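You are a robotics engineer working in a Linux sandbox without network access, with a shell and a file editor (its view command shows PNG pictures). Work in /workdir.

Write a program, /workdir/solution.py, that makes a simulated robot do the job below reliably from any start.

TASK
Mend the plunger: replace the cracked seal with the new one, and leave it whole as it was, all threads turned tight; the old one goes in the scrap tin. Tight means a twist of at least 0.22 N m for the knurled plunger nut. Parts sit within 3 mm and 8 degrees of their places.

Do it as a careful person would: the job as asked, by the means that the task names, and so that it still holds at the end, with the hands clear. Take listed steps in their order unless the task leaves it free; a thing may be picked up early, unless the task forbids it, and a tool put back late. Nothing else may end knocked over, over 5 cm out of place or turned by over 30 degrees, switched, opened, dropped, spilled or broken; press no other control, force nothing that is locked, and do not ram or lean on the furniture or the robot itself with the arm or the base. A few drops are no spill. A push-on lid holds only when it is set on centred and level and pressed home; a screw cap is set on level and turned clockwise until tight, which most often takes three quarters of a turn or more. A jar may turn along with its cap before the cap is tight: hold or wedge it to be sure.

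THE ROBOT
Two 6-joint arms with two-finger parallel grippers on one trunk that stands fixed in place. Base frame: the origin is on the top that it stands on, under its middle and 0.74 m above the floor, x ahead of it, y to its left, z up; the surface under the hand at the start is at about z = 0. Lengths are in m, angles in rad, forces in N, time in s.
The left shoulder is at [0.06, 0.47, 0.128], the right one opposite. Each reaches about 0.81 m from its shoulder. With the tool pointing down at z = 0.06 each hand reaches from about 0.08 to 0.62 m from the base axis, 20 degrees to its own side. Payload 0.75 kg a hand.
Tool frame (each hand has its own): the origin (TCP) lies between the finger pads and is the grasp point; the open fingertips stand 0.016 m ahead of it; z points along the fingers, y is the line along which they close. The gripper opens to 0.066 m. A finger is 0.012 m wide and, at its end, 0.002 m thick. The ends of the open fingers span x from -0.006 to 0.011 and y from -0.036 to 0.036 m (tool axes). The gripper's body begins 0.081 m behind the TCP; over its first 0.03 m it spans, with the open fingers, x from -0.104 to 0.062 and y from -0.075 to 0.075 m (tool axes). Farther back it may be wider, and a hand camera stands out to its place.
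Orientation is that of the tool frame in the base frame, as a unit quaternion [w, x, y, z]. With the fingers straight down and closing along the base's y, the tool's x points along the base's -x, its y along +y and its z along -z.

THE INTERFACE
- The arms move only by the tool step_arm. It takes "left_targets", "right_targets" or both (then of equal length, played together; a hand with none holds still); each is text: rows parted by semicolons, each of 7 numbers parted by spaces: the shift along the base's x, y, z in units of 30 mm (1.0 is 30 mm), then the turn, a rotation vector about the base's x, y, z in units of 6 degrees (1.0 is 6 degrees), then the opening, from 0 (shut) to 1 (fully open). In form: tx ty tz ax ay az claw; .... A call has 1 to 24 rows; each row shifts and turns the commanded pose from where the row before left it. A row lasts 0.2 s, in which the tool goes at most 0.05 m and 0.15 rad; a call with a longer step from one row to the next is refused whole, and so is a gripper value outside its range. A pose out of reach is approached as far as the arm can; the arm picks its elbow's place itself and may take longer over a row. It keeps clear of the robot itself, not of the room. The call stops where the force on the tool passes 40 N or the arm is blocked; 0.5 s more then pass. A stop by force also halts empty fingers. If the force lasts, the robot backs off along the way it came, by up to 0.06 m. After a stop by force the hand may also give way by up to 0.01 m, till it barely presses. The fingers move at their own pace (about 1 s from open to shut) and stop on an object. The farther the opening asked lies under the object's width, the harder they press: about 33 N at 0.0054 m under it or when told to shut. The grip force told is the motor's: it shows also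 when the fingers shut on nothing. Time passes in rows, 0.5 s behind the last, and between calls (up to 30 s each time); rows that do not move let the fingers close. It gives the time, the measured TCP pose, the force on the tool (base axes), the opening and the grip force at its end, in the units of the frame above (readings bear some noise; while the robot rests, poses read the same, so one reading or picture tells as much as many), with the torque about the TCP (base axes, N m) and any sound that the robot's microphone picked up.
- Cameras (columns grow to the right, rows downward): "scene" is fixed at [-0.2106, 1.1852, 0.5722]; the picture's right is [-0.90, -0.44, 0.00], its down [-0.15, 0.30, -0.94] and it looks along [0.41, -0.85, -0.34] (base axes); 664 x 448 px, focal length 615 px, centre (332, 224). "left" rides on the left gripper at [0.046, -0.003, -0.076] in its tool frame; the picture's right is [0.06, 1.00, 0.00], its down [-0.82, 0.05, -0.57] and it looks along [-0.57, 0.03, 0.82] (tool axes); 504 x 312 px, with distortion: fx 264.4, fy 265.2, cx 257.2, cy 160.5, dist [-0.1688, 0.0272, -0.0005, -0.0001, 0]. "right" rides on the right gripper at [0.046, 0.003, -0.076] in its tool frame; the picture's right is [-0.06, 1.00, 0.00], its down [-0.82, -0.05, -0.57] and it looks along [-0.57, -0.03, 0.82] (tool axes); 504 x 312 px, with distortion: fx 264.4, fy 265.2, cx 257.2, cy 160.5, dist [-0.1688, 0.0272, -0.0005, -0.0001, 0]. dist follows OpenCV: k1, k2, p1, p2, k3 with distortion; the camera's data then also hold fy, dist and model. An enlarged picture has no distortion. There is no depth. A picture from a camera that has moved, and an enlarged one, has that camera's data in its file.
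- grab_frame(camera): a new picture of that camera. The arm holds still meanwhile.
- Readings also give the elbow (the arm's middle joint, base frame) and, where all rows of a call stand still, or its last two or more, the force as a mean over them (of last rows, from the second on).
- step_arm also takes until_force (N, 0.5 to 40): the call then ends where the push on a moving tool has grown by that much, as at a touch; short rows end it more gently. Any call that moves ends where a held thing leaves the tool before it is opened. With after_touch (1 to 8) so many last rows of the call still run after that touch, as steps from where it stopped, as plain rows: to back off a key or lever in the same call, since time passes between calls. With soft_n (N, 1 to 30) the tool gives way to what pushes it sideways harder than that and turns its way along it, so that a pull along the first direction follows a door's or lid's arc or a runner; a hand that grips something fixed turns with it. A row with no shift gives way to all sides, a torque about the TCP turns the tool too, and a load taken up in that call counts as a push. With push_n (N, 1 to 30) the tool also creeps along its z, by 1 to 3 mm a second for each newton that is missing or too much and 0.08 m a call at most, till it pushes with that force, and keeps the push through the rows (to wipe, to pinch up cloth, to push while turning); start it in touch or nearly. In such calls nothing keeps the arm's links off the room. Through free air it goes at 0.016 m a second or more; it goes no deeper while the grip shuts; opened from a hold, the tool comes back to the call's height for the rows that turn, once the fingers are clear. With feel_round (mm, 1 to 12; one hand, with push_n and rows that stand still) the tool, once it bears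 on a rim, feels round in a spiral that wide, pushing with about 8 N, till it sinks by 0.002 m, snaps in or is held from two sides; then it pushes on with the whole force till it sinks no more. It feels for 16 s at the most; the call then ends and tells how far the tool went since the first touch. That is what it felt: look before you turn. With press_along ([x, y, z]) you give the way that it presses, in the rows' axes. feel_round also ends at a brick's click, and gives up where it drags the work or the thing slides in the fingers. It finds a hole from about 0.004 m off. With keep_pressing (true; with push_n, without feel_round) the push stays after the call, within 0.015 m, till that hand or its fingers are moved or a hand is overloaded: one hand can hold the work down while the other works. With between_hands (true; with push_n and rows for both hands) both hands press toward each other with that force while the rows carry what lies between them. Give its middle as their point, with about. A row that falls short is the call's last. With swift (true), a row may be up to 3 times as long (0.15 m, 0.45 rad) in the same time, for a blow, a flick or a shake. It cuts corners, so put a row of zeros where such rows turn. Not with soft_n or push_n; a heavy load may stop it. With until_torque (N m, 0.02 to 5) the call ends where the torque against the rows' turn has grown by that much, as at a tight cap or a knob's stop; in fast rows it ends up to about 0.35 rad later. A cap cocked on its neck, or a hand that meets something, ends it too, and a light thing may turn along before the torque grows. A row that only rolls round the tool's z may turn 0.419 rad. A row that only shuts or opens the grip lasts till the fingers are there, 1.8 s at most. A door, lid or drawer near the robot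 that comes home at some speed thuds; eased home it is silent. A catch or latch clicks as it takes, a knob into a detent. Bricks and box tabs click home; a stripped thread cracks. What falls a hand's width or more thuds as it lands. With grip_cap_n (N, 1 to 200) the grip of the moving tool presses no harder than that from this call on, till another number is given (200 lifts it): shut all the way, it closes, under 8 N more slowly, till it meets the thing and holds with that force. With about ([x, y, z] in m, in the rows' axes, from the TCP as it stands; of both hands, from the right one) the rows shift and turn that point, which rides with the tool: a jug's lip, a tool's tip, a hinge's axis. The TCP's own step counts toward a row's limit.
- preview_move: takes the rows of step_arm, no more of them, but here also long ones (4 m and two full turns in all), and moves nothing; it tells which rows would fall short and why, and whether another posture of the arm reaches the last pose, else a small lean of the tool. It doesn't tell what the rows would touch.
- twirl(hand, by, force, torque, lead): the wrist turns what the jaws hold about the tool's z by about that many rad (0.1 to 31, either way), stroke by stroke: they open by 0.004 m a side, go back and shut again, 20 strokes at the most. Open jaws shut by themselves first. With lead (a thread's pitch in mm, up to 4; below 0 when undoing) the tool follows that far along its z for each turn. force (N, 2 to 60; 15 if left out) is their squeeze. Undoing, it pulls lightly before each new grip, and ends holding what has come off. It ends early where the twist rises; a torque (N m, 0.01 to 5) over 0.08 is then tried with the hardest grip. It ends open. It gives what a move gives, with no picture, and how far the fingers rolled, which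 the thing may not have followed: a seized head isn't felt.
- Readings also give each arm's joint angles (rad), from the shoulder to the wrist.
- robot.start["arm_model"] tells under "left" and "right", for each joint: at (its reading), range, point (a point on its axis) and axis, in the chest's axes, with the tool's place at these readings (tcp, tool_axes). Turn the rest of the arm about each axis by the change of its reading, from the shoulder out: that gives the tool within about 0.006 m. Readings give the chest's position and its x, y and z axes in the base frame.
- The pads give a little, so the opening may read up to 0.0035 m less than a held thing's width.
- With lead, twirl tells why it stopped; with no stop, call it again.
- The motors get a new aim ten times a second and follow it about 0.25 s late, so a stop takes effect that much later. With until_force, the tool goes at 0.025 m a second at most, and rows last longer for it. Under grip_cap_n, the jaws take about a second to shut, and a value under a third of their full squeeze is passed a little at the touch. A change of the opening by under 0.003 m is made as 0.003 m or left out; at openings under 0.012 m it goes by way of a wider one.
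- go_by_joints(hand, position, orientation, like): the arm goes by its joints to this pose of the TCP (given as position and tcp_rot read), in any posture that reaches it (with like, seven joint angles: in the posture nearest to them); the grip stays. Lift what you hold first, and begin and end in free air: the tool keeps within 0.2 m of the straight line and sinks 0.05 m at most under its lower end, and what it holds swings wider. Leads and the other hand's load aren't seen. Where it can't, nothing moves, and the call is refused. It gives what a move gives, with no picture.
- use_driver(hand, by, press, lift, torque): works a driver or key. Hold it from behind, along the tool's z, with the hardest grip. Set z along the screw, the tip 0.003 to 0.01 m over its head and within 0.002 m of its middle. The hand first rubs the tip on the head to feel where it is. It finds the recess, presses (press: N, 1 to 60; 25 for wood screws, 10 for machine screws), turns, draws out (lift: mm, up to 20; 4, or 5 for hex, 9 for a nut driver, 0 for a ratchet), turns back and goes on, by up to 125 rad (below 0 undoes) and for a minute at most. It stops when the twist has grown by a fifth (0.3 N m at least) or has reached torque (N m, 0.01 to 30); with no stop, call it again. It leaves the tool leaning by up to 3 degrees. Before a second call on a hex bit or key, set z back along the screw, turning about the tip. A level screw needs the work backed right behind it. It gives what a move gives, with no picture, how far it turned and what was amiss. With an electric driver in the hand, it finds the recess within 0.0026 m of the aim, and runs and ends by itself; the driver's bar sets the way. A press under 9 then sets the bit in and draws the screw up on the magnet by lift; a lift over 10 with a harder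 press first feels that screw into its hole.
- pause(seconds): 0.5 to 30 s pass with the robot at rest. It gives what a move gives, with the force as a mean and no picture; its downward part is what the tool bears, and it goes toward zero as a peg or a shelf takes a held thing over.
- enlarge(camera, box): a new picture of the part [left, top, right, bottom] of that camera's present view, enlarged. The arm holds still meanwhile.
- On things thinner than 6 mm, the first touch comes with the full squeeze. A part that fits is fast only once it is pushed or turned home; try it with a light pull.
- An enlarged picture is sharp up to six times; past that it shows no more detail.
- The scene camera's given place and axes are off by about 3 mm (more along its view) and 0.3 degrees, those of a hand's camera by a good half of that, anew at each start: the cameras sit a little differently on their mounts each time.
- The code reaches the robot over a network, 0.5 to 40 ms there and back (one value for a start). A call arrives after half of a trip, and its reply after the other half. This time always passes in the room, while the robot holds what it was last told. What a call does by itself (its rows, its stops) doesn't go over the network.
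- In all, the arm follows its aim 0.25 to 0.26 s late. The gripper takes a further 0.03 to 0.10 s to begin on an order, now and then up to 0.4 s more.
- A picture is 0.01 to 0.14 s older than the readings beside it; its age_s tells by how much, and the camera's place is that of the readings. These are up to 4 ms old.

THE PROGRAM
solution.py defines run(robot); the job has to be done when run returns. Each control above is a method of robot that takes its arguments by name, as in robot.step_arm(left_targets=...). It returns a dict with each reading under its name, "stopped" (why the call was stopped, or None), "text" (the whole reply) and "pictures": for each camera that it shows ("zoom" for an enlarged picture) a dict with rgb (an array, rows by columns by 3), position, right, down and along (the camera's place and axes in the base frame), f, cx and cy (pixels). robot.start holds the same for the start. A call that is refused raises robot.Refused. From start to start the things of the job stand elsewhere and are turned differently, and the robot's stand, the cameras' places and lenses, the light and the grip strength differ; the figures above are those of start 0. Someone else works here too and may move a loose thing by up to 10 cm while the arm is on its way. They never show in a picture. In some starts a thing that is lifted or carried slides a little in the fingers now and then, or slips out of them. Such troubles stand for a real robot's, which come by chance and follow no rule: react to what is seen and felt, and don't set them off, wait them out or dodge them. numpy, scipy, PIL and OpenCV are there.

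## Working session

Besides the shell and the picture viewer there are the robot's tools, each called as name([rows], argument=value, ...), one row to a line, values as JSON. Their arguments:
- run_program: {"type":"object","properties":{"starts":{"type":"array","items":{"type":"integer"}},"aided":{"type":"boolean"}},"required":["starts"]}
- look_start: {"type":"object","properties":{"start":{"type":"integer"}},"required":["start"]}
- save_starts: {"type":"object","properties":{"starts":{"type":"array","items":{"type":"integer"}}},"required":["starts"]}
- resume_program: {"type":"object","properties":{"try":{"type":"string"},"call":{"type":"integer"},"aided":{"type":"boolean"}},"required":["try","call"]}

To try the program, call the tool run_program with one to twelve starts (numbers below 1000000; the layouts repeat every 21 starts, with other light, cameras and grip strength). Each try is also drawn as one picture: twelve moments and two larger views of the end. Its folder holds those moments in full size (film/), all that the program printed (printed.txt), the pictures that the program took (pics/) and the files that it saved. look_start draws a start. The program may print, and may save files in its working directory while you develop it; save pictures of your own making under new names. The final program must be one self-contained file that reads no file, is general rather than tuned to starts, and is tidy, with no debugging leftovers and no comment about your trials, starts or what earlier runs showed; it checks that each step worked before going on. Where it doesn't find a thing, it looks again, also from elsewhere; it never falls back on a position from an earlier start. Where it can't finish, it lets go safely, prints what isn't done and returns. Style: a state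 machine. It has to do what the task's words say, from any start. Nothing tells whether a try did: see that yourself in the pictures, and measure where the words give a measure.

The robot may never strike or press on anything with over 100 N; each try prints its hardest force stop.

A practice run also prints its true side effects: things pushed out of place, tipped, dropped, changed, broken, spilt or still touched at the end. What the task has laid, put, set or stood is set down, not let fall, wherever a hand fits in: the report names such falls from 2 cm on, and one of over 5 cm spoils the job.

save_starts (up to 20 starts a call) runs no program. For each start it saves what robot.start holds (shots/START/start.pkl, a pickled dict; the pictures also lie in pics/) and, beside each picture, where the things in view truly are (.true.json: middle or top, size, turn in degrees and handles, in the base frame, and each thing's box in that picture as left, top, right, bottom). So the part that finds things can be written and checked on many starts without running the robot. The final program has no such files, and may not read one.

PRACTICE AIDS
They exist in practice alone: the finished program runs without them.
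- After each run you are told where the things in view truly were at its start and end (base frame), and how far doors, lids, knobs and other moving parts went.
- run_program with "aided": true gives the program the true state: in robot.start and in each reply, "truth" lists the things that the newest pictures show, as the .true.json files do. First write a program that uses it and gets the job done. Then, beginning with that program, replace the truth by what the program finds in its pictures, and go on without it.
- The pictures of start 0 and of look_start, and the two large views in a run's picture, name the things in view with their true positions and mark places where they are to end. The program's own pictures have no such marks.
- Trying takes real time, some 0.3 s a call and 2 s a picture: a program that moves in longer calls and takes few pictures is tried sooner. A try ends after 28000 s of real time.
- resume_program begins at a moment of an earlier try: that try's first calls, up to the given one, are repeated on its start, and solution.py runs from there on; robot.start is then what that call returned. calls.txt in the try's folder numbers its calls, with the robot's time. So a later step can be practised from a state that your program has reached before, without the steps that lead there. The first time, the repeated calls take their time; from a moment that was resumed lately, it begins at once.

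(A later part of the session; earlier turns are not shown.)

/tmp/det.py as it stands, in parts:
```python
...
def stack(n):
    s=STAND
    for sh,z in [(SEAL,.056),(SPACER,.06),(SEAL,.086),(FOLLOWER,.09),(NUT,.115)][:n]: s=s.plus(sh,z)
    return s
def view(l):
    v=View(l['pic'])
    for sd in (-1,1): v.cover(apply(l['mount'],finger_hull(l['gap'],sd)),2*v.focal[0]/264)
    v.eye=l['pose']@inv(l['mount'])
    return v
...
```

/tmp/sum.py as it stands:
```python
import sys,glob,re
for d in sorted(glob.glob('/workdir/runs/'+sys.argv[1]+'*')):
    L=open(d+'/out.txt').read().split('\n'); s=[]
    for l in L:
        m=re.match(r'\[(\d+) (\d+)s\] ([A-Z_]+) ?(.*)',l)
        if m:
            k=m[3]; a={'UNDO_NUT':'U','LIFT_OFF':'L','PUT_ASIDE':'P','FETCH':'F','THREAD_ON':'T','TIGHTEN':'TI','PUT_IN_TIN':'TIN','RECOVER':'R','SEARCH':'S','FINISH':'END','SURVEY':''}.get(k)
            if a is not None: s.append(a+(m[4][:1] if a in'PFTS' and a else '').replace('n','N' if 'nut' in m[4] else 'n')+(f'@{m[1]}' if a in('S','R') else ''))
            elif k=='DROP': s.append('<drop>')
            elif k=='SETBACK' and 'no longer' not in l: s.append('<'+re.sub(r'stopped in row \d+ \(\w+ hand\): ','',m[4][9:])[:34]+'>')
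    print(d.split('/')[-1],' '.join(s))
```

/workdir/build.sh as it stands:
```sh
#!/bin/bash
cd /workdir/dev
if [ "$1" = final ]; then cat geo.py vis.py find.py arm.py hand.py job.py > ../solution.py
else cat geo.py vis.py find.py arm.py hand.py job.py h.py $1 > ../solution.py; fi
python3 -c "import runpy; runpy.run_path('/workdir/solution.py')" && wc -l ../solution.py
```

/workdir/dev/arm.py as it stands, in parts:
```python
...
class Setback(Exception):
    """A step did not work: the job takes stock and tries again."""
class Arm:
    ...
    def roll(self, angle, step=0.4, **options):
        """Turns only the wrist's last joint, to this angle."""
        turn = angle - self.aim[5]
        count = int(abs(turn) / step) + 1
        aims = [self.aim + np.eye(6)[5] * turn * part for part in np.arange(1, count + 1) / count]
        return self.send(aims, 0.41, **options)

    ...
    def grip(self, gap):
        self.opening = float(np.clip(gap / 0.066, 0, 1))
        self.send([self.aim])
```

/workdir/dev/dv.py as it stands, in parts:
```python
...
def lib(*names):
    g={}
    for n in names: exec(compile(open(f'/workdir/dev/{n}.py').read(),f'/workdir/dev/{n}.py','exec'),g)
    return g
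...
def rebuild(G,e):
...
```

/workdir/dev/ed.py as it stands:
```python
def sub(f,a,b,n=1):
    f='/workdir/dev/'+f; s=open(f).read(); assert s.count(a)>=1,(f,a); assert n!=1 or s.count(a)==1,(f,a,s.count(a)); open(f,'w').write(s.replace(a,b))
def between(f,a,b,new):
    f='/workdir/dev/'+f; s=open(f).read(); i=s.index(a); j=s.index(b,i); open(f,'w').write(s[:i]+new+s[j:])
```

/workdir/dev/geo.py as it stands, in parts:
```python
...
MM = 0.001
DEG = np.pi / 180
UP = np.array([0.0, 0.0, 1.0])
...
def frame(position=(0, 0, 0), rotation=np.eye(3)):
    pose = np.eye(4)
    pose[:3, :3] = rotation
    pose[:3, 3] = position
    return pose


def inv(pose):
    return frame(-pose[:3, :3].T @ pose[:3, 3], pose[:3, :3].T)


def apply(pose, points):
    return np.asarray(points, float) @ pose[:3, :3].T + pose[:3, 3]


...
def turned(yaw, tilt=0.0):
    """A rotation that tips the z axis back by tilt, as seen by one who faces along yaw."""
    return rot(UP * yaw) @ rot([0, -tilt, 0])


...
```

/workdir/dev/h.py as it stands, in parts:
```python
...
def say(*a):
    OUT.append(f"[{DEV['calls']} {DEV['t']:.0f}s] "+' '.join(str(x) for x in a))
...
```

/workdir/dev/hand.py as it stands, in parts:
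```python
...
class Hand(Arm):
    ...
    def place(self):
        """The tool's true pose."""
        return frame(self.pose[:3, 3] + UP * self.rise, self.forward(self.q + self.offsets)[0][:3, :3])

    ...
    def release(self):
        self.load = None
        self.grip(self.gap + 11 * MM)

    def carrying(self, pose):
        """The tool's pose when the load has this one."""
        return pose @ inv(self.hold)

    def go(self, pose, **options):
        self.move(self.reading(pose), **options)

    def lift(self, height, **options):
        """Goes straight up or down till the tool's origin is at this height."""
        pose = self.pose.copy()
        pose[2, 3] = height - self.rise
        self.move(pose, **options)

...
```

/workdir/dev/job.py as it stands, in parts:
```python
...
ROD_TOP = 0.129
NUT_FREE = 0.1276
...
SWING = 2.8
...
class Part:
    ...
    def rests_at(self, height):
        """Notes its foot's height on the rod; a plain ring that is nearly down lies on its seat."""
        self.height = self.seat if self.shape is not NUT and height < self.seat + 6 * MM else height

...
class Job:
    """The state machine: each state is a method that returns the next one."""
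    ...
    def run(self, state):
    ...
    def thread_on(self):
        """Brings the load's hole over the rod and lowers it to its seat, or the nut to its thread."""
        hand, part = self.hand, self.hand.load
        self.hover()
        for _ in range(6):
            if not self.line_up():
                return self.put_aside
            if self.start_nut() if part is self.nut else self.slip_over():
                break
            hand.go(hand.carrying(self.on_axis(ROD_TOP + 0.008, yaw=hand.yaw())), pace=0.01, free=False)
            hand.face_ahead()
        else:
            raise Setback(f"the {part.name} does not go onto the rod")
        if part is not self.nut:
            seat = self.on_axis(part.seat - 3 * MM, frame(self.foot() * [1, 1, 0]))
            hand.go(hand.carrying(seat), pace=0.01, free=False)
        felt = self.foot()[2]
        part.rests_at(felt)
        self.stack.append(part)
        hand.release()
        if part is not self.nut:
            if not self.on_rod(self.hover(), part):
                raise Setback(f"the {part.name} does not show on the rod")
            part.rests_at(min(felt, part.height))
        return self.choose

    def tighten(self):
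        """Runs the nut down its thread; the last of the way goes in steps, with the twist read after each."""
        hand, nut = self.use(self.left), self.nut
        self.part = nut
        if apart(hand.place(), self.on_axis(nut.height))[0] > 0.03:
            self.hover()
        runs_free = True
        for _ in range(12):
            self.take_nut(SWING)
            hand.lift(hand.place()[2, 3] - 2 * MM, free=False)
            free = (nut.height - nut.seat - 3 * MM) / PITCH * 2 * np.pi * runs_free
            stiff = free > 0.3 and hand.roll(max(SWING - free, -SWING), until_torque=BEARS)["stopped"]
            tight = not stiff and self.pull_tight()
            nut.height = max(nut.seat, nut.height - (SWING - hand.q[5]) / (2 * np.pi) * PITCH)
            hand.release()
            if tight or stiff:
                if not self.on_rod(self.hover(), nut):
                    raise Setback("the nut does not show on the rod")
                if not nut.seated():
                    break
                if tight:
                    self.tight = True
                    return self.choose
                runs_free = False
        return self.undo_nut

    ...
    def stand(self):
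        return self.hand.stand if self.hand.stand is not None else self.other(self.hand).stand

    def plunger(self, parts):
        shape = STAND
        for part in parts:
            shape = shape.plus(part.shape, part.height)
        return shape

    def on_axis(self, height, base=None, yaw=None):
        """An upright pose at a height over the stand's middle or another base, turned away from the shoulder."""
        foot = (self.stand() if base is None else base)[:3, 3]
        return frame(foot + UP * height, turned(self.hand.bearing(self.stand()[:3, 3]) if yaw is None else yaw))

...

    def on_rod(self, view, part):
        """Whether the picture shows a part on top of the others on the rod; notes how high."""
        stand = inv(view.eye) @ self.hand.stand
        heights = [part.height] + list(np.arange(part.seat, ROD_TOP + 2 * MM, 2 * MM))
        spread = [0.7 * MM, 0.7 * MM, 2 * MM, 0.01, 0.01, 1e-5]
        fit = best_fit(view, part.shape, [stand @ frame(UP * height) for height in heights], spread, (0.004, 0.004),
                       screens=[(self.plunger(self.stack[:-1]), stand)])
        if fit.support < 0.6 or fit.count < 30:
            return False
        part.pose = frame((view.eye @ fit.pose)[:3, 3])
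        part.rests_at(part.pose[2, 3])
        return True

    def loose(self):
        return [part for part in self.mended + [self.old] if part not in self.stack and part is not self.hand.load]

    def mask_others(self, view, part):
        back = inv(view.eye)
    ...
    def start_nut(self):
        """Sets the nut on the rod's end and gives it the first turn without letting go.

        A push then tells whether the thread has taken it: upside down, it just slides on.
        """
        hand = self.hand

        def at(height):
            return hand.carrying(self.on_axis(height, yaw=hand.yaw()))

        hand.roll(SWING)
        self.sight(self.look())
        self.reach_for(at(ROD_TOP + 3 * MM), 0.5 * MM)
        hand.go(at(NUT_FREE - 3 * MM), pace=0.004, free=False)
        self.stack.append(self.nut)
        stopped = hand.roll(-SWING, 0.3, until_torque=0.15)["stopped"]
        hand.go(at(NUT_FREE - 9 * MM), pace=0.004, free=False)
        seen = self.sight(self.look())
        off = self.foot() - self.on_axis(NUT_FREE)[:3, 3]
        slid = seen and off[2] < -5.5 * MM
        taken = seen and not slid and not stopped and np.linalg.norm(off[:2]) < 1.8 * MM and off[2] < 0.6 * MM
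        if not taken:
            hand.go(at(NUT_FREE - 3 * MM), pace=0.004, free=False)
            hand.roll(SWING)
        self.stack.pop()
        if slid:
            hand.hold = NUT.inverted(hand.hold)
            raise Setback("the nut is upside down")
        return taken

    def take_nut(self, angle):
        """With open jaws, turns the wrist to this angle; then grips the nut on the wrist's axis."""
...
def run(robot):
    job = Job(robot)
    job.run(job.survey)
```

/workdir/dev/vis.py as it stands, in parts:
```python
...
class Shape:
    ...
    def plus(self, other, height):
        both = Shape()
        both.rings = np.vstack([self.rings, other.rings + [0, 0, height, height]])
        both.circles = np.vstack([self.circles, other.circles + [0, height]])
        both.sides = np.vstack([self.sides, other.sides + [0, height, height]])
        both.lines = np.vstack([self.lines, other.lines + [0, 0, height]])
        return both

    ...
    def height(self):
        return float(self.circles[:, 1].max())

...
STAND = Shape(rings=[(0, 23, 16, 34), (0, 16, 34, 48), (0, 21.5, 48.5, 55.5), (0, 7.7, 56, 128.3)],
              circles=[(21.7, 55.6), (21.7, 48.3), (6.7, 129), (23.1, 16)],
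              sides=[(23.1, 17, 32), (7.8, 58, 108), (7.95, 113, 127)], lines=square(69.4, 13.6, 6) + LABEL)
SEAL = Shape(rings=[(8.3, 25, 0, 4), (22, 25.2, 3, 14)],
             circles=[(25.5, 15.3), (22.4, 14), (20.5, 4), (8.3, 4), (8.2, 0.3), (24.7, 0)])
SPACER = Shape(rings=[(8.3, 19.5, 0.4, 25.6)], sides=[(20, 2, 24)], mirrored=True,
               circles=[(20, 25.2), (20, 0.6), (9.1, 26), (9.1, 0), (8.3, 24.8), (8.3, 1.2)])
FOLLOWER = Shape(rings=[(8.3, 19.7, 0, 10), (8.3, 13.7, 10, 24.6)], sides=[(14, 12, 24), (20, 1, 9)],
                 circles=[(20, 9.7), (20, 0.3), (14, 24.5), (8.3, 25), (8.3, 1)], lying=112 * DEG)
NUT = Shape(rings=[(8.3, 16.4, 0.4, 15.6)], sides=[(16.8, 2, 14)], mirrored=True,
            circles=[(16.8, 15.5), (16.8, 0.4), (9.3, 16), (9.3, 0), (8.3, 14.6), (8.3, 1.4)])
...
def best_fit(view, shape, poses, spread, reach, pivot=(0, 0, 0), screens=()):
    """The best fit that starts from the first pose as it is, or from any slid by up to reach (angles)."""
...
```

run_program(starts=[1,4,6,8,10,13], aided=true)

```text
start 1: the program ran to its end; ended at 696 s after 538 calls; force stops 0; side effects: none; picture: runs/028_start1/film.png
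truly, at the start (base frame, m): plunger stand middle [0.377, 0.162, 0.065], turned -87.0 degrees; seal middle [0.329, 0.357, 0.017], turned 91.0 degrees; brass spacer middle [0.377, 0.162, 0.073], turned -87.0 degrees; seal middle [0.377, 0.162, 0.094], turned -87.0 degrees; brass follower middle [0.377, 0.162, 0.102], turned -87.0 degrees; knurled plunger nut middle [0.377, 0.162, 0.123], turned -87.0 degrees; cracked seal middle [0.377, 0.162, 0.064], turned -87.0 degrees; scrap tin top [0.353, -0.087, 0.004], turned -92.0 degrees; scrap tin middle [0.353, -0.087, 0.018], turned -92.0 degrees; plunger parts board middle [0.329, 0.4, 0.008], turned -93.0 degrees; plunger leaflet middle [0.613, 0.12, 0.133], turned -90.0 degrees
truly, at the end (base frame, m): plunger stand middle [0.377, 0.161, 0.065], turned -87.0 degrees; seal middle [0.377, 0.162, 0.064], turned 69.0 degrees; brass spacer middle [0.377, 0.161, 0.073], turned -121.0 degrees; seal middle [0.377, 0.161, 0.094], turned -101.0 degrees; brass follower middle [0.377, 0.162, 0.102], turned -106.0 degrees; knurled plunger nut middle [0.377, 0.161, 0.123], turned 75.0 degrees; cracked seal middle [0.355, -0.092, 0.012], turned -89.0 degrees; scrap tin top [0.353, -0.087, 0.004], turned -92.0 degrees; plunger parts board middle [0.329, 0.4, 0.008], turned -93.0 degrees; brown shorts middle [0.311, -0.482, 0.032], its own corners (two of the hem, then the upper outer ends) [[0.268, -0.443, 0.001], [0.288, -0.55, 0.001], [0.316, -0.561, 0.023], [0.225, -0.45, 0.001]], the middle of its top edge [0.325, -0.562, 0.051], 21% lying open; scrap tin middle [0.353, -0.087, 0.018], turned -92.0 degrees
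plan {'invert': {np.str_('none')}, 'drop': {'cracked seal', 'nut'}}
Setback in choose: the nut is no longer in the fingers
Setback in choose: the cracked seal is no longer in the fingers
Setback in thread_on: the nut is upside down
Done: the new seal is in, the nut is tight and the cracked seal lies in the tin.
cpu 57 looks 95

start 4: the program ran to its end; ended at 761 s after 627 calls; force stops 0; side effects: none; picture: runs/028_start4/film.png
truly, at the start (base frame, m): plunger stand middle [0.397, 0.109, 0.065], turned -98.0 degrees; seal middle [0.394, 0.371, 0.017], turned 90.0 degrees; brass spacer middle [0.397, 0.109, 0.073], turned -98.0 degrees; seal middle [0.397, 0.109, 0.094], turned -98.0 degrees; brass follower middle [0.397, 0.109, 0.102], turned -98.0 degrees; knurled plunger nut middle [0.397, 0.109, 0.123], turned -98.0 degrees; cracked seal middle [0.397, 0.109, 0.064], turned -98.0 degrees; scrap tin top [0.341, -0.084, 0.004], turned -71.0 degrees; scrap tin middle [0.341, -0.084, 0.018], turned -71.0 degrees; plunger parts board middle [0.325, 0.382, 0.008], turned -93.0 degrees; plunger leaflet middle [0.61, 0.114, 0.133], turned -91.0 degrees
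truly, at the end (base frame, m): plunger stand middle [0.395, 0.109, 0.065], turned -99.0 degrees; seal middle [0.395, 0.109, 0.064], turned 118.0 degrees; brass spacer middle [0.395, 0.109, 0.073], turned -95.0 degrees; seal middle [0.395, 0.109, 0.094], turned -122.0 degrees; brass follower middle [0.395, 0.109, 0.102], turned -173.0 degrees; knurled plunger nut middle [0.395, 0.109, 0.123], turned -9.0 degrees; cracked seal middle [0.344, -0.087, 0.012], turned -75.0 degrees; scrap tin top [0.341, -0.084, 0.004], turned -70.0 degrees; plunger parts board middle [0.325, 0.382, 0.008], turned -93.0 degrees; brown shorts middle [0.311, -0.482, 0.032], its own corners (two of the hem, then the upper outer ends) [[0.268, -0.443, 0.001], [0.288, -0.55, 0.001], [0.316, -0.561, 0.023], [0.225, -0.45, 0.001]], the middle of its top edge [0.324, -0.562, 0.051], 21% lying open; scrap tin middle [0.341, -0.084, 0.018], turned -70.0 degrees
plan {'invert': {np.str_('none')}, 'drop': {'nut', 'follower'}}
Setback in choose: the nut is no longer in the fingers
Setback in choose: the follower is no longer in the fingers
Setback in fetch: stopped in row 3 (left hand): the held thing left the tool; the commanded pose is now the measured one
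Setback in thread_on: the nut is upside down
Done: the new seal is in, the nut is tight and the cracked seal lies in the tin.
cpu 72 looks 111

start 6: the program ran to its end; ended at 576 s after 472 calls; force stops 0; side effects: none; picture: runs/028_start6/film.png
truly, at the start (base frame, m): plunger stand middle [0.428, 0.156, 0.065], turned -92.0 degrees; seal middle [0.386, 0.415, 0.017], turned -111.0 degrees; brass spacer middle [0.428, 0.156, 0.073], turned -92.0 degrees; seal middle [0.428, 0.156, 0.094], turned -92.0 degrees; brass follower middle [0.428, 0.156, 0.102], turned -92.0 degrees; knurled plunger nut middle [0.428, 0.156, 0.123], turned -92.0 degrees; cracked seal middle [0.428, 0.156, 0.064], turned -92.0 degrees; scrap tin top [0.361, -0.076, 0.004], turned -115.0 degrees; brown shorts middle [0.311, -0.482, 0.032], its own corners (two of the hem, then the upper outer ends) [[0.268, -0.443, 0.001], [0.288, -0.55, 0.001], [0.316, -0.561, 0.023], [0.225, -0.45, 0.001]], the middle of its top edge [0.324, -0.562, 0.051], 21% lying open; plunger parts board middle [0.329, 0.399, 0.008], turned -93.0 degrees; plunger leaflet middle [0.613, 0.12, 0.133], turned -90.0 degrees; scrap tin middle [0.361, -0.076, 0.018], turned -115.0 degrees
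truly, at the end (base frame, m): plunger stand middle [0.428, 0.156, 0.065], turned -92.0 degrees; seal middle [0.428, 0.156, 0.064], turned -92.0 degrees; brass spacer middle [0.428, 0.156, 0.073], turned -122.0 degrees; seal middle [0.428, 0.156, 0.094], turned -109.0 degrees; brass follower middle [0.427, 0.155, 0.102], turned -110.0 degrees; knurled plunger nut middle [0.428, 0.156, 0.123], turned 180.0 degrees; cracked seal middle [0.364, -0.078, 0.012], turned -71.0 degrees; scrap tin top [0.361, -0.076, 0.004], turned -115.0 degrees; plunger parts board middle [0.329, 0.399, 0.008], turned -93.0 degrees; brown shorts middle [0.311, -0.482, 0.032], its own corners (two of the hem, then the upper outer ends) [[0.268, -0.443, 0.001], [0.288, -0.55, 0.001], [0.316, -0.561, 0.023], [0.225, -0.45, 0.001]], the middle of its top edge [0.324, -0.562, 0.051], 21% lying open; scrap tin middle [0.361, -0.076, 0.018], turned -115.0 degrees
plan {'invert': {np.str_('none')}, 'drop': {'new seal', 'nut'}}
Setback in choose: the nut is no longer in the fingers
Setback in choose: the new seal is no longer in the fingers
Done: the new seal is in, the nut is tight and the cracked seal lies in the tin.
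cpu 45 looks 79

start 8: the program ran to its end; ended at 1404 s after 687 calls; force stops 0; side effects: plunger cup old was dropped, not set down; picture: runs/028_start8/film.png
truly, at the start (base frame, m): plunger stand middle [0.387, 0.137, 0.065], turned -89.0 degrees; seal middle [0.328, 0.451, 0.017], turned -153.0 degrees; brass spacer middle [0.387, 0.137, 0.073], turned -89.0 degrees; seal middle [0.387, 0.137, 0.094], turned -89.0 degrees; brass follower middle [0.387, 0.137, 0.102], turned -89.0 degrees; knurled plunger nut middle [0.387, 0.137, 0.123], turned -89.0 degrees; cracked seal middle [0.387, 0.137, 0.064], turned -89.0 degrees; scrap tin top [0.359, -0.071, 0.004], turned -111.0 degrees; scrap tin middle [0.359, -0.071, 0.018], turned -111.0 degrees; plunger parts board middle [0.331, 0.394, 0.008], turned -90.0 degrees; plunger leaflet middle [0.613, 0.124, 0.133], turned -91.0 degrees
truly, at the end (base frame, m): plunger stand middle [0.387, 0.137, 0.065], turned -89.0 degrees; seal middle [0.387, 0.137, 0.064], turned -106.0 degrees; brass spacer middle [0.387, 0.137, 0.073], turned -120.0 degrees; seal middle [0.388, 0.137, 0.094], turned -107.0 degrees; brass follower middle [0.388, 0.137, 0.103], turned -106.0 degrees; knurled plunger nut middle [0.39, 0.136, 0.131], turned 44.0 degrees; cracked seal middle [0.154, -0.123, 0.008], turned 88.0 degrees; brown shorts middle [0.311, -0.482, 0.032], its own corners (two of the hem, then the upper outer ends) [[0.268, -0.443, 0.001], [0.288, -0.55, 0.001], [0.316, -0.561, 0.023], [0.225, -0.45, 0.001]], the middle of its top edge [0.324, -0.562, 0.051], 21% lying open; plunger parts board middle [0.331, 0.394, 0.008], turned -90.0 degrees; scrap tin middle [0.359, -0.071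, 0.018], turned -111.0 degrees
truly, parts that move: jar sealer switch turns from 0 (shut) to 50 (open) degrees: -0 at the start, -0 to -0 on the way, -0 at the end
plan {'invert': {np.str_('none')}, 'drop': {'cracked seal', 'nut'}}
Setback in choose: the nut is no longer in the fingers
Setback in choose: the cracked seal is no longer in the fingers
Setback in tighten: the nut does not show on the rod
Setback in search: the nut is not to be seen within reach
Setback in search: the nut is not to be seen within reach
CAPPED
cpu 405 looks 238

start 10: the program ran to its end; ended at 616 s after 486 calls; force stops 0; side effects: none; picture: runs/028_start10/film.png
truly, at the start (base frame, m): plunger stand middle [0.394, 0.141, 0.065], turned -86.0 degrees; seal middle [0.322, 0.287, 0.017], turned -2.0 degrees; brass spacer middle [0.394, 0.141, 0.073], turned -86.0 degrees; seal middle [0.394, 0.141, 0.094], turned -86.0 degrees; brass follower middle [0.394, 0.141, 0.102], turned -86.0 degrees; knurled plunger nut middle [0.394, 0.141, 0.123], turned -86.0 degrees; cracked seal middle [0.394, 0.141, 0.064], turned -86.0 degrees; scrap tin top [0.399, -0.036, 0.004], turned -101.0 degrees; scrap tin middle [0.399, -0.036, 0.018], turned -101.0 degrees; plunger parts board middle [0.333, 0.39, 0.008], turned -90.0 degrees; plunger leaflet middle [0.591, 0.029, 0.133], turned -90.0 degrees
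truly, at the end (base frame, m): plunger stand middle [0.394, 0.141, 0.065], turned -86.0 degrees; seal middle [0.394, 0.141, 0.064], turned 18.0 degrees; brass spacer middle [0.394, 0.141, 0.073], turned -102.0 degrees; seal middle [0.394, 0.141, 0.094], turned 61.0 degrees; brass follower middle [0.395, 0.141, 0.102], turned -102.0 degrees; knurled plunger nut middle [0.394, 0.141, 0.123], turned -57.0 degrees; cracked seal middle [0.399, -0.033, 0.012], turned -61.0 degrees; scrap tin top [0.399, -0.036, 0.004], turned -101.0 degrees; plunger parts board middle [0.333, 0.39, 0.008], turned -90.0 degrees; brown shorts middle [0.311, -0.482, 0.032], its own corners (two of the hem, then the upper outer ends) [[0.268, -0.443, 0.001], [0.288, -0.55, 0.001], [0.316, -0.561, 0.023], [0.225, -0.45, 0.001]], the middle of its top edge [0.325, -0.562, 0.051], 21% lying open; scrap tin middle [0.399, -0.036, 0.018], turned -101.0 degrees
plan {'invert': {np.str_('none')}, 'drop': {'nut', 'upper seal'}}
Setback in choose: the nut is no longer in the fingers
Setback in choose: the upper seal is no longer in the fingers
Done: the new seal is in, the nut is tight and the cracked seal lies in the tin.
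cpu 45 looks 82

start 13: the program ran to its end; ended at 588 s after 475 calls; force stops 0; side effects: none; picture: runs/028_start13/film.png
truly, at the start (base frame, m): plunger stand middle [0.38, 0.04, 0.065], turned -76.0 degrees; seal middle [0.31, 0.233, 0.017], turned 32.0 degrees; brass spacer middle [0.38, 0.04, 0.073], turned -76.0 degrees; seal middle [0.38, 0.04, 0.094], turned -76.0 degrees; brass follower middle [0.38, 0.04, 0.102], turned -76.0 degrees; knurled plunger nut middle [0.38, 0.04, 0.123], turned -76.0 degrees; cracked seal middle [0.38, 0.04, 0.064], turned -76.0 degrees; scrap tin top [0.398, -0.151, 0.004], turned -95.0 degrees; scrap tin middle [0.398, -0.151, 0.018], turned -95.0 degrees; plunger parts board middle [0.333, 0.34, 0.008], turned -90.0 degrees; plunger leaflet middle [0.612, 0.082, 0.133], turned -90.0 degrees
truly, at the end (base frame, m): plunger stand middle [0.38, 0.042, 0.065], turned -75.0 degrees; seal middle [0.38, 0.042, 0.064], turned 53.0 degrees; brass spacer middle [0.381, 0.042, 0.073], turned -69.0 degrees; seal middle [0.381, 0.042, 0.094], turned 91.0 degrees; brass follower middle [0.38, 0.042, 0.102], turned -95.0 degrees; knurled plunger nut middle [0.38, 0.042, 0.123], turned 80.0 degrees; cracked seal middle [0.398, -0.149, 0.012], turned -41.0 degrees; scrap tin top [0.398, -0.151, 0.004], turned -95.0 degrees; plunger parts board middle [0.333, 0.34, 0.008], turned -90.0 degrees; brown shorts middle [0.311, -0.532, 0.032], its own corners (two of the hem, then the upper outer ends) [[0.268, -0.493, 0.001], [0.288, -0.6, 0.001], [0.316, -0.611, 0.023], [0.225, -0.5, 0.001]], the middle of its top edge [0.324, -0.612, 0.051], 21% lying open; scrap tin middle [0.398, -0.151, 0.018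], turned -95.0 degrees; filter bowl middle [0.321, 0.435, -0.162], turned -90.0 degrees
plan {'invert': {np.str_('none')}, 'drop': {'nut', 'upper seal'}}
Setback in choose: the nut is no longer in the fingers
Setback in choose: the upper seal is no longer in the fingers
Done: the new seal is in, the nut is tight and the cracked seal lies in the tin.
cpu 48 looks 78
```

```bash
cd /workdir && python3 /tmp/sum.py 028; grep -n "THREAD_ON nut" runs/028_start8/out.txt; awk '/THREAD_ON nut/{f=1} f{print; n++} n>42{exit}' runs/028_start8/out.txt | cut -c1-190; cat /tmp/show.py
```

```text
028_start1  Sn@5 U <drop> R@68 SN@73 L Pf L Pu L Ps L <drop> R@142 Sc@147 Fn Tn Fs Ts Fu Tu Pu Fu Tu Ff Tf FN TN <the nut is upside down')> R@308 PN FN PN FN PN FN TN TI Fc Pc Fc TIN END
028_start10  Sn@5 U <drop> R@74 SN@79 L Pf L <drop> R@117 Su@122 L Ps L Pc Fn Tn Fs Ts Fu Tu Ff Tf FN PN FN TN TI Fc TIN END
028_start13  Sn@5 U <drop> R@84 SN@89 L Pf L <drop> R@130 Su@135 L Ps L Pc Fn Tn Fs Ts Fu Tu Ff Tf FN TN PN FN TN TI Fc TIN END
028_start4  Sn@5 U <drop> R@80 SN@85 FN PN L <drop> R@137 Sf@142 L Pu L Ps L Pc Fn Tn Fs <the held thing left the tool; the > R@242 Ss@248 Fs Ts Fu Tu Ff Tf FN TN <the nut is upside down')> R@400 PN FN PN FN PN FN TN TI Fc TIN END
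028_start6  Sn@5 U <drop> R@83 SN@88 L Pf L Pu L Ps L Pc Fn <drop> R@177 Sn@182 Fn Pn Fn Tn Fs Ts Fu Tu Ff Tf FN TN TI Fc TIN END
028_start8  Sn@5 U <drop> R@89 SN@94 L Pf L Pu L Ps L <drop> R@164 Sc@169 Fn Tn Fs Ts Fu Tu Ff Tf FN PN FN TN TI <the nut does not show on the rod')> R@349 SN@357 <the nut is not to be seen within r> R@488 SN@494 <the nut is not to be seen within r> R@616 SN@622
194:[316 412s] THREAD_ON nut
[316 412s] THREAD_ON nut
[318 416s]    hold True [ 0.9  0.1 17.3] p-2.3 s0.95/131 gap 0.033
[318 416s]    sight True s0.91/416 [384.5 127.1] rise 1.1 [1.3 3.5 0.1] foot [ -2.2   2.7 151.7]  stand[387, 137, 65] er nut[386, 139, 159]t180/-161.0
[326 422s]    settle [-1.4  2.2  0.5] -> [-2.2  0.6  0.3] 7
[327 422s]    hold True [ 0.9  0.1 17.4] p-2.3 s0.88/131 gap 0.033
[327 422s]    sight True s0.89/406 [384.6 127. ] rise 0.4 [1.3 3.4 0.1] foot [  1.7  -0.2 132.6]  stand[387, 137, 65] er nut[390, 137, 140]t177/-161.0
[331 425s]    settle [-1.6  0.2  1.4] -> [0.3 0.3 0.1] 4
[332 425s]    hold True [ 0.8  0.1 17.5] p-2.5 s0.92/131 gap 0.033
[332 425s]    sight True s0.88/408 [384.5 127. ] rise 0.4 [1.3 3.4 0. ] foot [ -0.6  -0.  133.3]  stand[387, 137, 65] er nut[387, 137, 140]t178/-161.0
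[333 427s]    roll 2.79 T 0.01 [384.2 127.1 151.6]
[334 427s]    hold True [ 0.8  0.1 17.4] p-2.2 s0.95/131 gap 0.033
[334 427s]    sight True s0.83/363 [385.6 126.8] rise 0.1 [1.4 3.5 0. ] foot [  0.1  -0.9 133.5]  stand[387, 137, 65] er nut[387, 137, 141]t177/-2.0
[341 432s]    settle [ 0.6 -0.3 -1.4] -> [ 0.3  0.4 -1.4] 7
[343 437s]    roll -2.79 T 0.06 [384.9 125.  144.6]
[345 439s]    hold True [-1.6  0.1 17.4] p12.2 s0.94/144 gap 0.0329
[345 439s]    sight True s0.83/351 [385.9 127.6] rise 1.7 [1.2 3.3 0.1] foot [  0.4   0.  125.3]  stand[387, 137, 65] er nut[390, 136, 133]t164/43.0
[345 439s]    start_nut True [  0.4   0.  125.3]
[345 439s]    release nut [387.9 126.7 121.7] t13/-29 lead [-5.2 20.7 18.   9.9 -9.4  2.2]
[346 440s] TIGHTEN nut
[349 444s]    sight True s0.82/422 [386.  126.9] rise 0.7 [1.4 3.1 0. ]  stand[387, 137, 65]
[349 444s]    on_rod nut False [-256.1   43.6   -0.2] s0.50/147
[349 444s] SETBACK Setback('the nut does not show on the rod')
[349 444s] RECOVER nut
[357 456s]    sight True s0.88/400 [384.8 126.5] rise 0.7 [1.5 3.3 0. ]  stand[387, 137, 65]
[357 456s]    on_rod nut False [-254.9   44.1   -0.2] s0.47/146
[357 456s] SEARCH nut
[359 459s]    candidates nut [] er nut[390, 136, 131]t158/44.0
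[361 463s]    candidates nut ['[535.2 -90.6  -6.8]'] er nut[390, 136, 131]t158/44.0
[362 463s]    identify nut False [535.2 -90.6  -6.8] m0.86
[364 469s]    candidates nut ['[384.7 118.7  13.5]'] er nut[390, 136, 131]t158/44.0
[365 469s]    identify nut False [384.7 118.7  13.5] m0.86
[367 476s]    candidates nut ['[352.4 -16.3  11.3]'] er nut[390, 136, 131]t158/44.0
[368 476s]    identify nut False [352.4 -16.3  11.3] m0.86
[370 484s]    candidates nut [] er nut[390, 136, 131]t158/44.0
[372 492s]    candidates nut ['[576.5 137.1  -2.1]'] er nut[390, 136, 131]t158/44.0
[373 492s]    identify nut False [576.5 137.1  -2.1] m0.86
[375 501s]    candidates nut ['[ 289.2 -127.9    5.3]'] er nut[390, 136, 131]t158/44.0
[376 501s]    identify nut False [ 289.2 -127.9    5.3] m0.86
[379 513s]    sight_tin True s0.99/131 [0.7 0.7] [354.  -62.8] ap tin[359, -71, 18]
[379 513s]    find_stand right [377.2 147.3] s0.99/131 [ 0.2  1.2 -0. ] -2.8  stand[387, 137, 65]
[381 515s]    candidates nut [] er nut[390, 136, 131]t158/44.0
[384 522s]    candidates nut [] er nut[390, 136, 131]t158/44.0
[386 528s]    candidates nut [] er nut[390, 136, 131]t158/44.0
import pickle,sys,cv2,numpy as np
d=sys.argv[1]; L=pickle.load(open(f'/workdir/runs/{d}/log.pkl','rb'))
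want=[int(a) for a in sys.argv[2:]]
tiles=[]
for e in L:
    c=int(e['tag'].split()[-1])
    if c not in want or 'pic' not in e: continue
    im=cv2.imdecode(e['pic']['jpg'],1)[...,::-1].copy()
    s=640/im.shape[1]; im=cv2.resize(im,None,fx=s,fy=s)
    cols=[(0,255,0),(255,255,0),(0,255,255),(255,0,255)]
    for i,f in enumerate(e['fits']):
        for p,ok in zip(f['px'],f['found']):
            cv2.circle(im,(int((p[0]+.5)*s),int((p[1]+.5)*s)),1,cols[i%4] if ok else (0,0,255),-1)
    cv2.putText(im,e['tag']+' '+' '.join(f"{f['who']}{f['support']:.2f}" for f in e['fits']),(4,14),0,0.45,(255,255,255),1)
    tiles.append(cv2.resize(im,(640,396)))
if len(tiles)%2 and len(tiles)>1: tiles.append(tiles[0]*0)
im=tiles[0] if len(tiles)==1 else np.vstack([np.hstack(tiles[i:i+2]) for i in range(0,len(tiles),2)])
cv2.imwrite('/tmp/show.png',im)
```

```bash
cd /workdir && python3 /tmp/show.py 028_start8 334 345 349 357; grep -h "release nut" runs/02[0-8]*/out.txt | grep -E " 1[12][0-9]\.?[0-9]? ?\] t" | sed 's/.*\] t\([0-9]*\)\/.*/\1/' | sort -n | uniq -c; grep -h "start_nut" runs/02[0-8]*/out.txt | awk '{print $4}' | sort | uniq -c
```

```text
    177 0
    159 1
     13 2
     12 3
      1 4
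      1 13
     51 True
```

View /tmp/show.png

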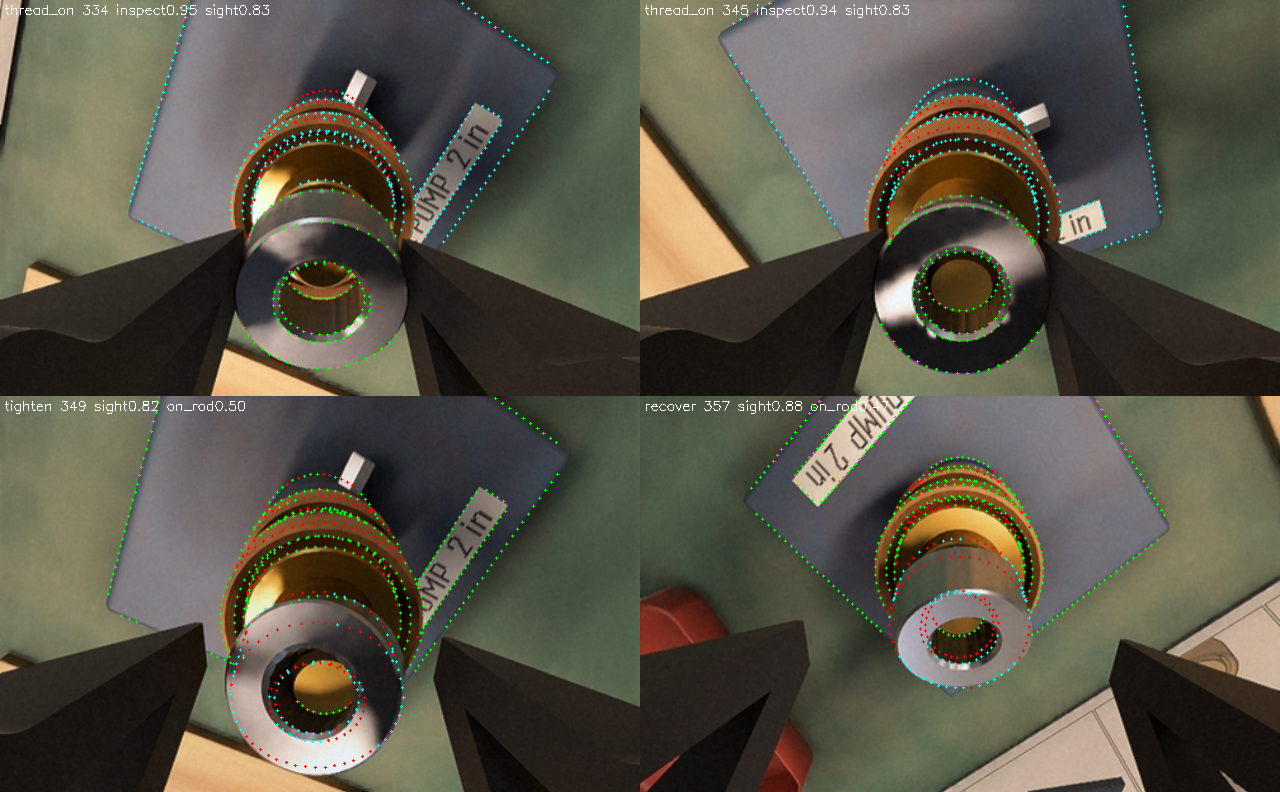

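```bash
cd /workdir/dev && cat > /tmp/t_cock.py <<'EOF'
import sys,glob,re; sys.path.insert(0,'/workdir/dev')
from dv import *
G=lib('geo','vis','find','arm','hand','job'); globals().update({k:v for k,v in G.items() if not k.startswith('__')})
from multiprocessing import Pool
ORDER=[('seal0',SEAL,56),('spacer',SPACER,60),('upper seal',SEAL,86),('follower',FOLLOWER,90),('nut',NUT,115)]
IDX={'cracked seal':0,'new seal':0,'spacer':1,'upper seal':2,'follower':3,'nut':4}
def cocked(view,stand,k):
    below=STAND
    for n,s,h in ORDER[:k]: below=below.plus(s,h*MM)
    shape=ORDER[k][1]; middle=UP*shape.height()/2
    poses=[stand@frame(UP*ROD_TOP,turned(yaw*DEG,20*DEG))@frame(-UP*depth*MM) for yaw in range(0,360,45) for depth in (2,6,10)]
    spread=[2*MM]*3+[0.12,0.12,1e-5]
    f=best_fit(view,shape,poses,spread,(0.02,0.02),screens=[(below,stand)])
    return f,inv(stand)@f.pose
def work(a):
    d,extra=a; out=[]
    L={int(e['tag'].split()[-1]):e for e in pickle.load(open(d+'/log.pkl','rb')) if 'pic' in e}
    for l in open(d+'/out.txt'):
        m=re.match(r'\[(\d+) \d+s\] +on_rod (.*?) (True|False)',l)
        if not m or int(m[1]) not in L: continue
        e=L[int(m[1])]; s=[f for f in e['fits'] if f['who']=='sight']
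        k=IDX[m[2]]+(m[3]=='True')
        if not s or k>4: continue
        v=rebuild(G,e); f,P=cocked(v,s[-1]['pose'],k)
        out.append((d.split('/')[-1],int(m[1]),ORDER[k][0],m[3],round(f.support,2),f.count,(P[:3,3]*1000).round(1),round(np.degrees(np.arccos(P[2,2])))))
    return out
if __name__=='__main__':
    ds=[d for p in sys.argv[1:] for d in sorted(glob.glob('/workdir/runs/'+p+'*')) if glob.glob(d+'/log.pkl')]
    R=sum(Pool(4).map(work,[(d,0) for d in ds]),[])
    for n in [o[0] for o in ORDER]:
        x=[r[4] for r in R if r[2]==n and r[3]=='True']
        if x: print(n,len(x),np.percentile(x,[50,90,99,100]))
    for r in sorted([r for r in R if r[3]=='True'],key=lambda r:-r[4])[:8]: print(r)
    for r in R:
        if r[3]=='False': print(r)
EOF
nproc; time python3 /tmp/t_cock.py 028 027 024 021
```

```text
2
spacer 44 [0.29 0.34 0.39 0.41]
upper seal 44 [0.27 0.32 0.35 0.38]
follower 43 [0.35 0.42 0.51 0.54]
nut 43 [0.55 0.58 0.61 0.61]
('021_start12', 399, 'nut', 'True', 0.61, 145, array([  0.8,   4. , 119.7]), 21)
('028_start4', 366, 'nut', 'True', 0.6, 145, array([  6.1,  -1. , 118.6]), 21)
('021_start5', 77, 'nut', 'True', 0.59, 148, array([  0. ,   3.1, 123.4]), 20)
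('028_start1', 82, 'nut', 'True', 0.58, 149, array([  2.1,  -0.4, 127.1]), 23)
('024_start146', 93, 'nut', 'True', 0.58, 132, array([  0.5,   0.3, 120.8]), 19)
('024_start165', 95, 'nut', 'True', 0.58, 151, array([  0.7,  -0.2, 126.9]), 19)
('028_start4', 130, 'nut', 'True', 0.57, 126, array([  0.5,   1.3, 118.4]), 18)
('027_start296975', 250, 'nut', 'True', 0.57, 141, array([  2.2,  -0.1, 117.3]), 21)
('028_start8', 349, 'nut', 'False', 0.9, 144, array([ -0.1,  -0.7, 122.7]), 20)
('028_start8', 357, 'nut', 'False', 0.94, 141, array([ -0.6,  -1.1, 123.9]), 22)
real	0m10.127s
user	0m19.191s
sys	0m0.470s
```

```bash
cd /workdir/dev && cat > /tmp/e3.py <<'EOF'
import sys; sys.path.insert(0,'/workdir/dev')
from ed import *
between('job.py','''    def on_rod(self, view, part):''','''    def loose(self):''','''    def on_rod(self, view, part):
        """Whether the picture shows a part on top of the others on the rod, or cocked on its end; notes how high."""
        stand, middle = inv(view.eye) @ self.hand.stand, UP * part.shape.height() / 2
        upright = [frame(UP * height) for height in [part.height, *np.arange(part.seat, ROD_TOP + 2 * MM, 2 * MM)]]
        cocked = [frame(UP * ROD_TOP, turned(yaw * DEG, 20 * DEG)) @ frame(UP * -depth * MM)
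                  for yaw in range(0, 360, 45) for depth in (2, 6, 10)]
        for poses, shift, tilt, reach, least in ((upright, 0.7, 0.01, 0.004, 0.6), (cocked, 2, 0.12, 0.02, 0.75)):
            spread = [shift * MM, shift * MM, 2 * MM, tilt, tilt, 1e-5]
            fit = best_fit(view, part.shape, [stand @ pose for pose in poses], spread, (reach, reach),
                           screens=[(self.plunger(self.stack[:-1]), stand)])
            if fit.support >= least and fit.count >= 30:
                part.pose = frame(apply(view.eye @ fit.pose, middle) - middle)
                part.rests_at(part.pose[2, 3] if poses is upright else ROD_TOP + 2 * MM)
                return True
        return False

''')
sub('job.py','''            self.take_nut(SWING)
            hand.lift(''','''            self.take_nut(SWING)
            if nut.height > ROD_TOP:
                hand.release()
                break
            hand.lift(''')
sub('job.py','''        self.stack.append(self.nut)
        stopped = hand.roll(-SWING, 0.3, until_torque=0.15)["stopped"]
        hand.go(at(NUT_FREE - 9 * MM), pace=0.004, free=False)
''','''        self.stack.append(self.nut)
        stopped = hand.roll(-SWING, 0.3, until_torque=0.15)["stopped"]
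        touching = at(NUT_FREE - 3 * MM)
        hand.go(frame(UP * -6 * MM) @ touching, pace=0.004, free=False)
''')
sub('job.py','''        taken = seen and not slid and not stopped and np.linalg.norm(off[:2]) < 1.8 * MM and off[2] < 0.6 * MM
        if not taken:
            hand.go(at(NUT_FREE - 3 * MM), pace=0.004, free=False)
''','''        straight = np.linalg.norm(off[:2]) < 1.8 * MM and abs((hand.place() @ hand.hold)[2, 2]) > np.cos(8 * DEG)
        taken = seen and straight and not slid and not stopped and off[2] < 0.6 * MM
        if not taken:
            hand.go(touching, pace=0.004, free=False)
''')
sub('job.py','self.on_axis(ROD_TOP + 0.008, yaw','self.on_axis(ROD_TOP + 0.012, yaw')
EOF
python3 /tmp/e3.py
cat > exp11.py <<'EOF'

# saboteur: parts are let go askew on the rod's end
def experiment(job,state):
    rng=np.random.default_rng(int(abs(job.left.q).sum()*1e4)+SEED)
    todo={'nut',str(rng.choice(['follower','upper seal','spacer','new seal']))}; print('plan',todo)
    _line=Job.line_up
    def line_up(j):
        r=_line(j); h=j.hand; p=h.load
        if r and p.name in todo:
            todo.discard(p.name); a=rng.uniform(0,2*np.pi); off=rng.uniform(1,4)*MM; t=rng.choice([-1,1])*rng.uniform(8,25)*DEG
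            pose=frame(off*np.array([np.cos(a),np.sin(a),0]))@j.on_axis(ROD_TOP+3*MM)@frame(rotation=turned(0,t))
            say('DROP',p.name,off*1000,t/DEG); h.go(h.carrying(pose),pace=.01,free=False)
            h.load=None; h.grip(.066); h.lift(h.place()[2,3]+.035); h.grip(0); h.load=p
            raise Setback('dropped by the harness')
        return r
    Job.line_up=line_up
    job.run(state)
SEED=1
EOF
cd /workdir; ./build.sh exp11.py
```

```text
1918 ../solution.py
```

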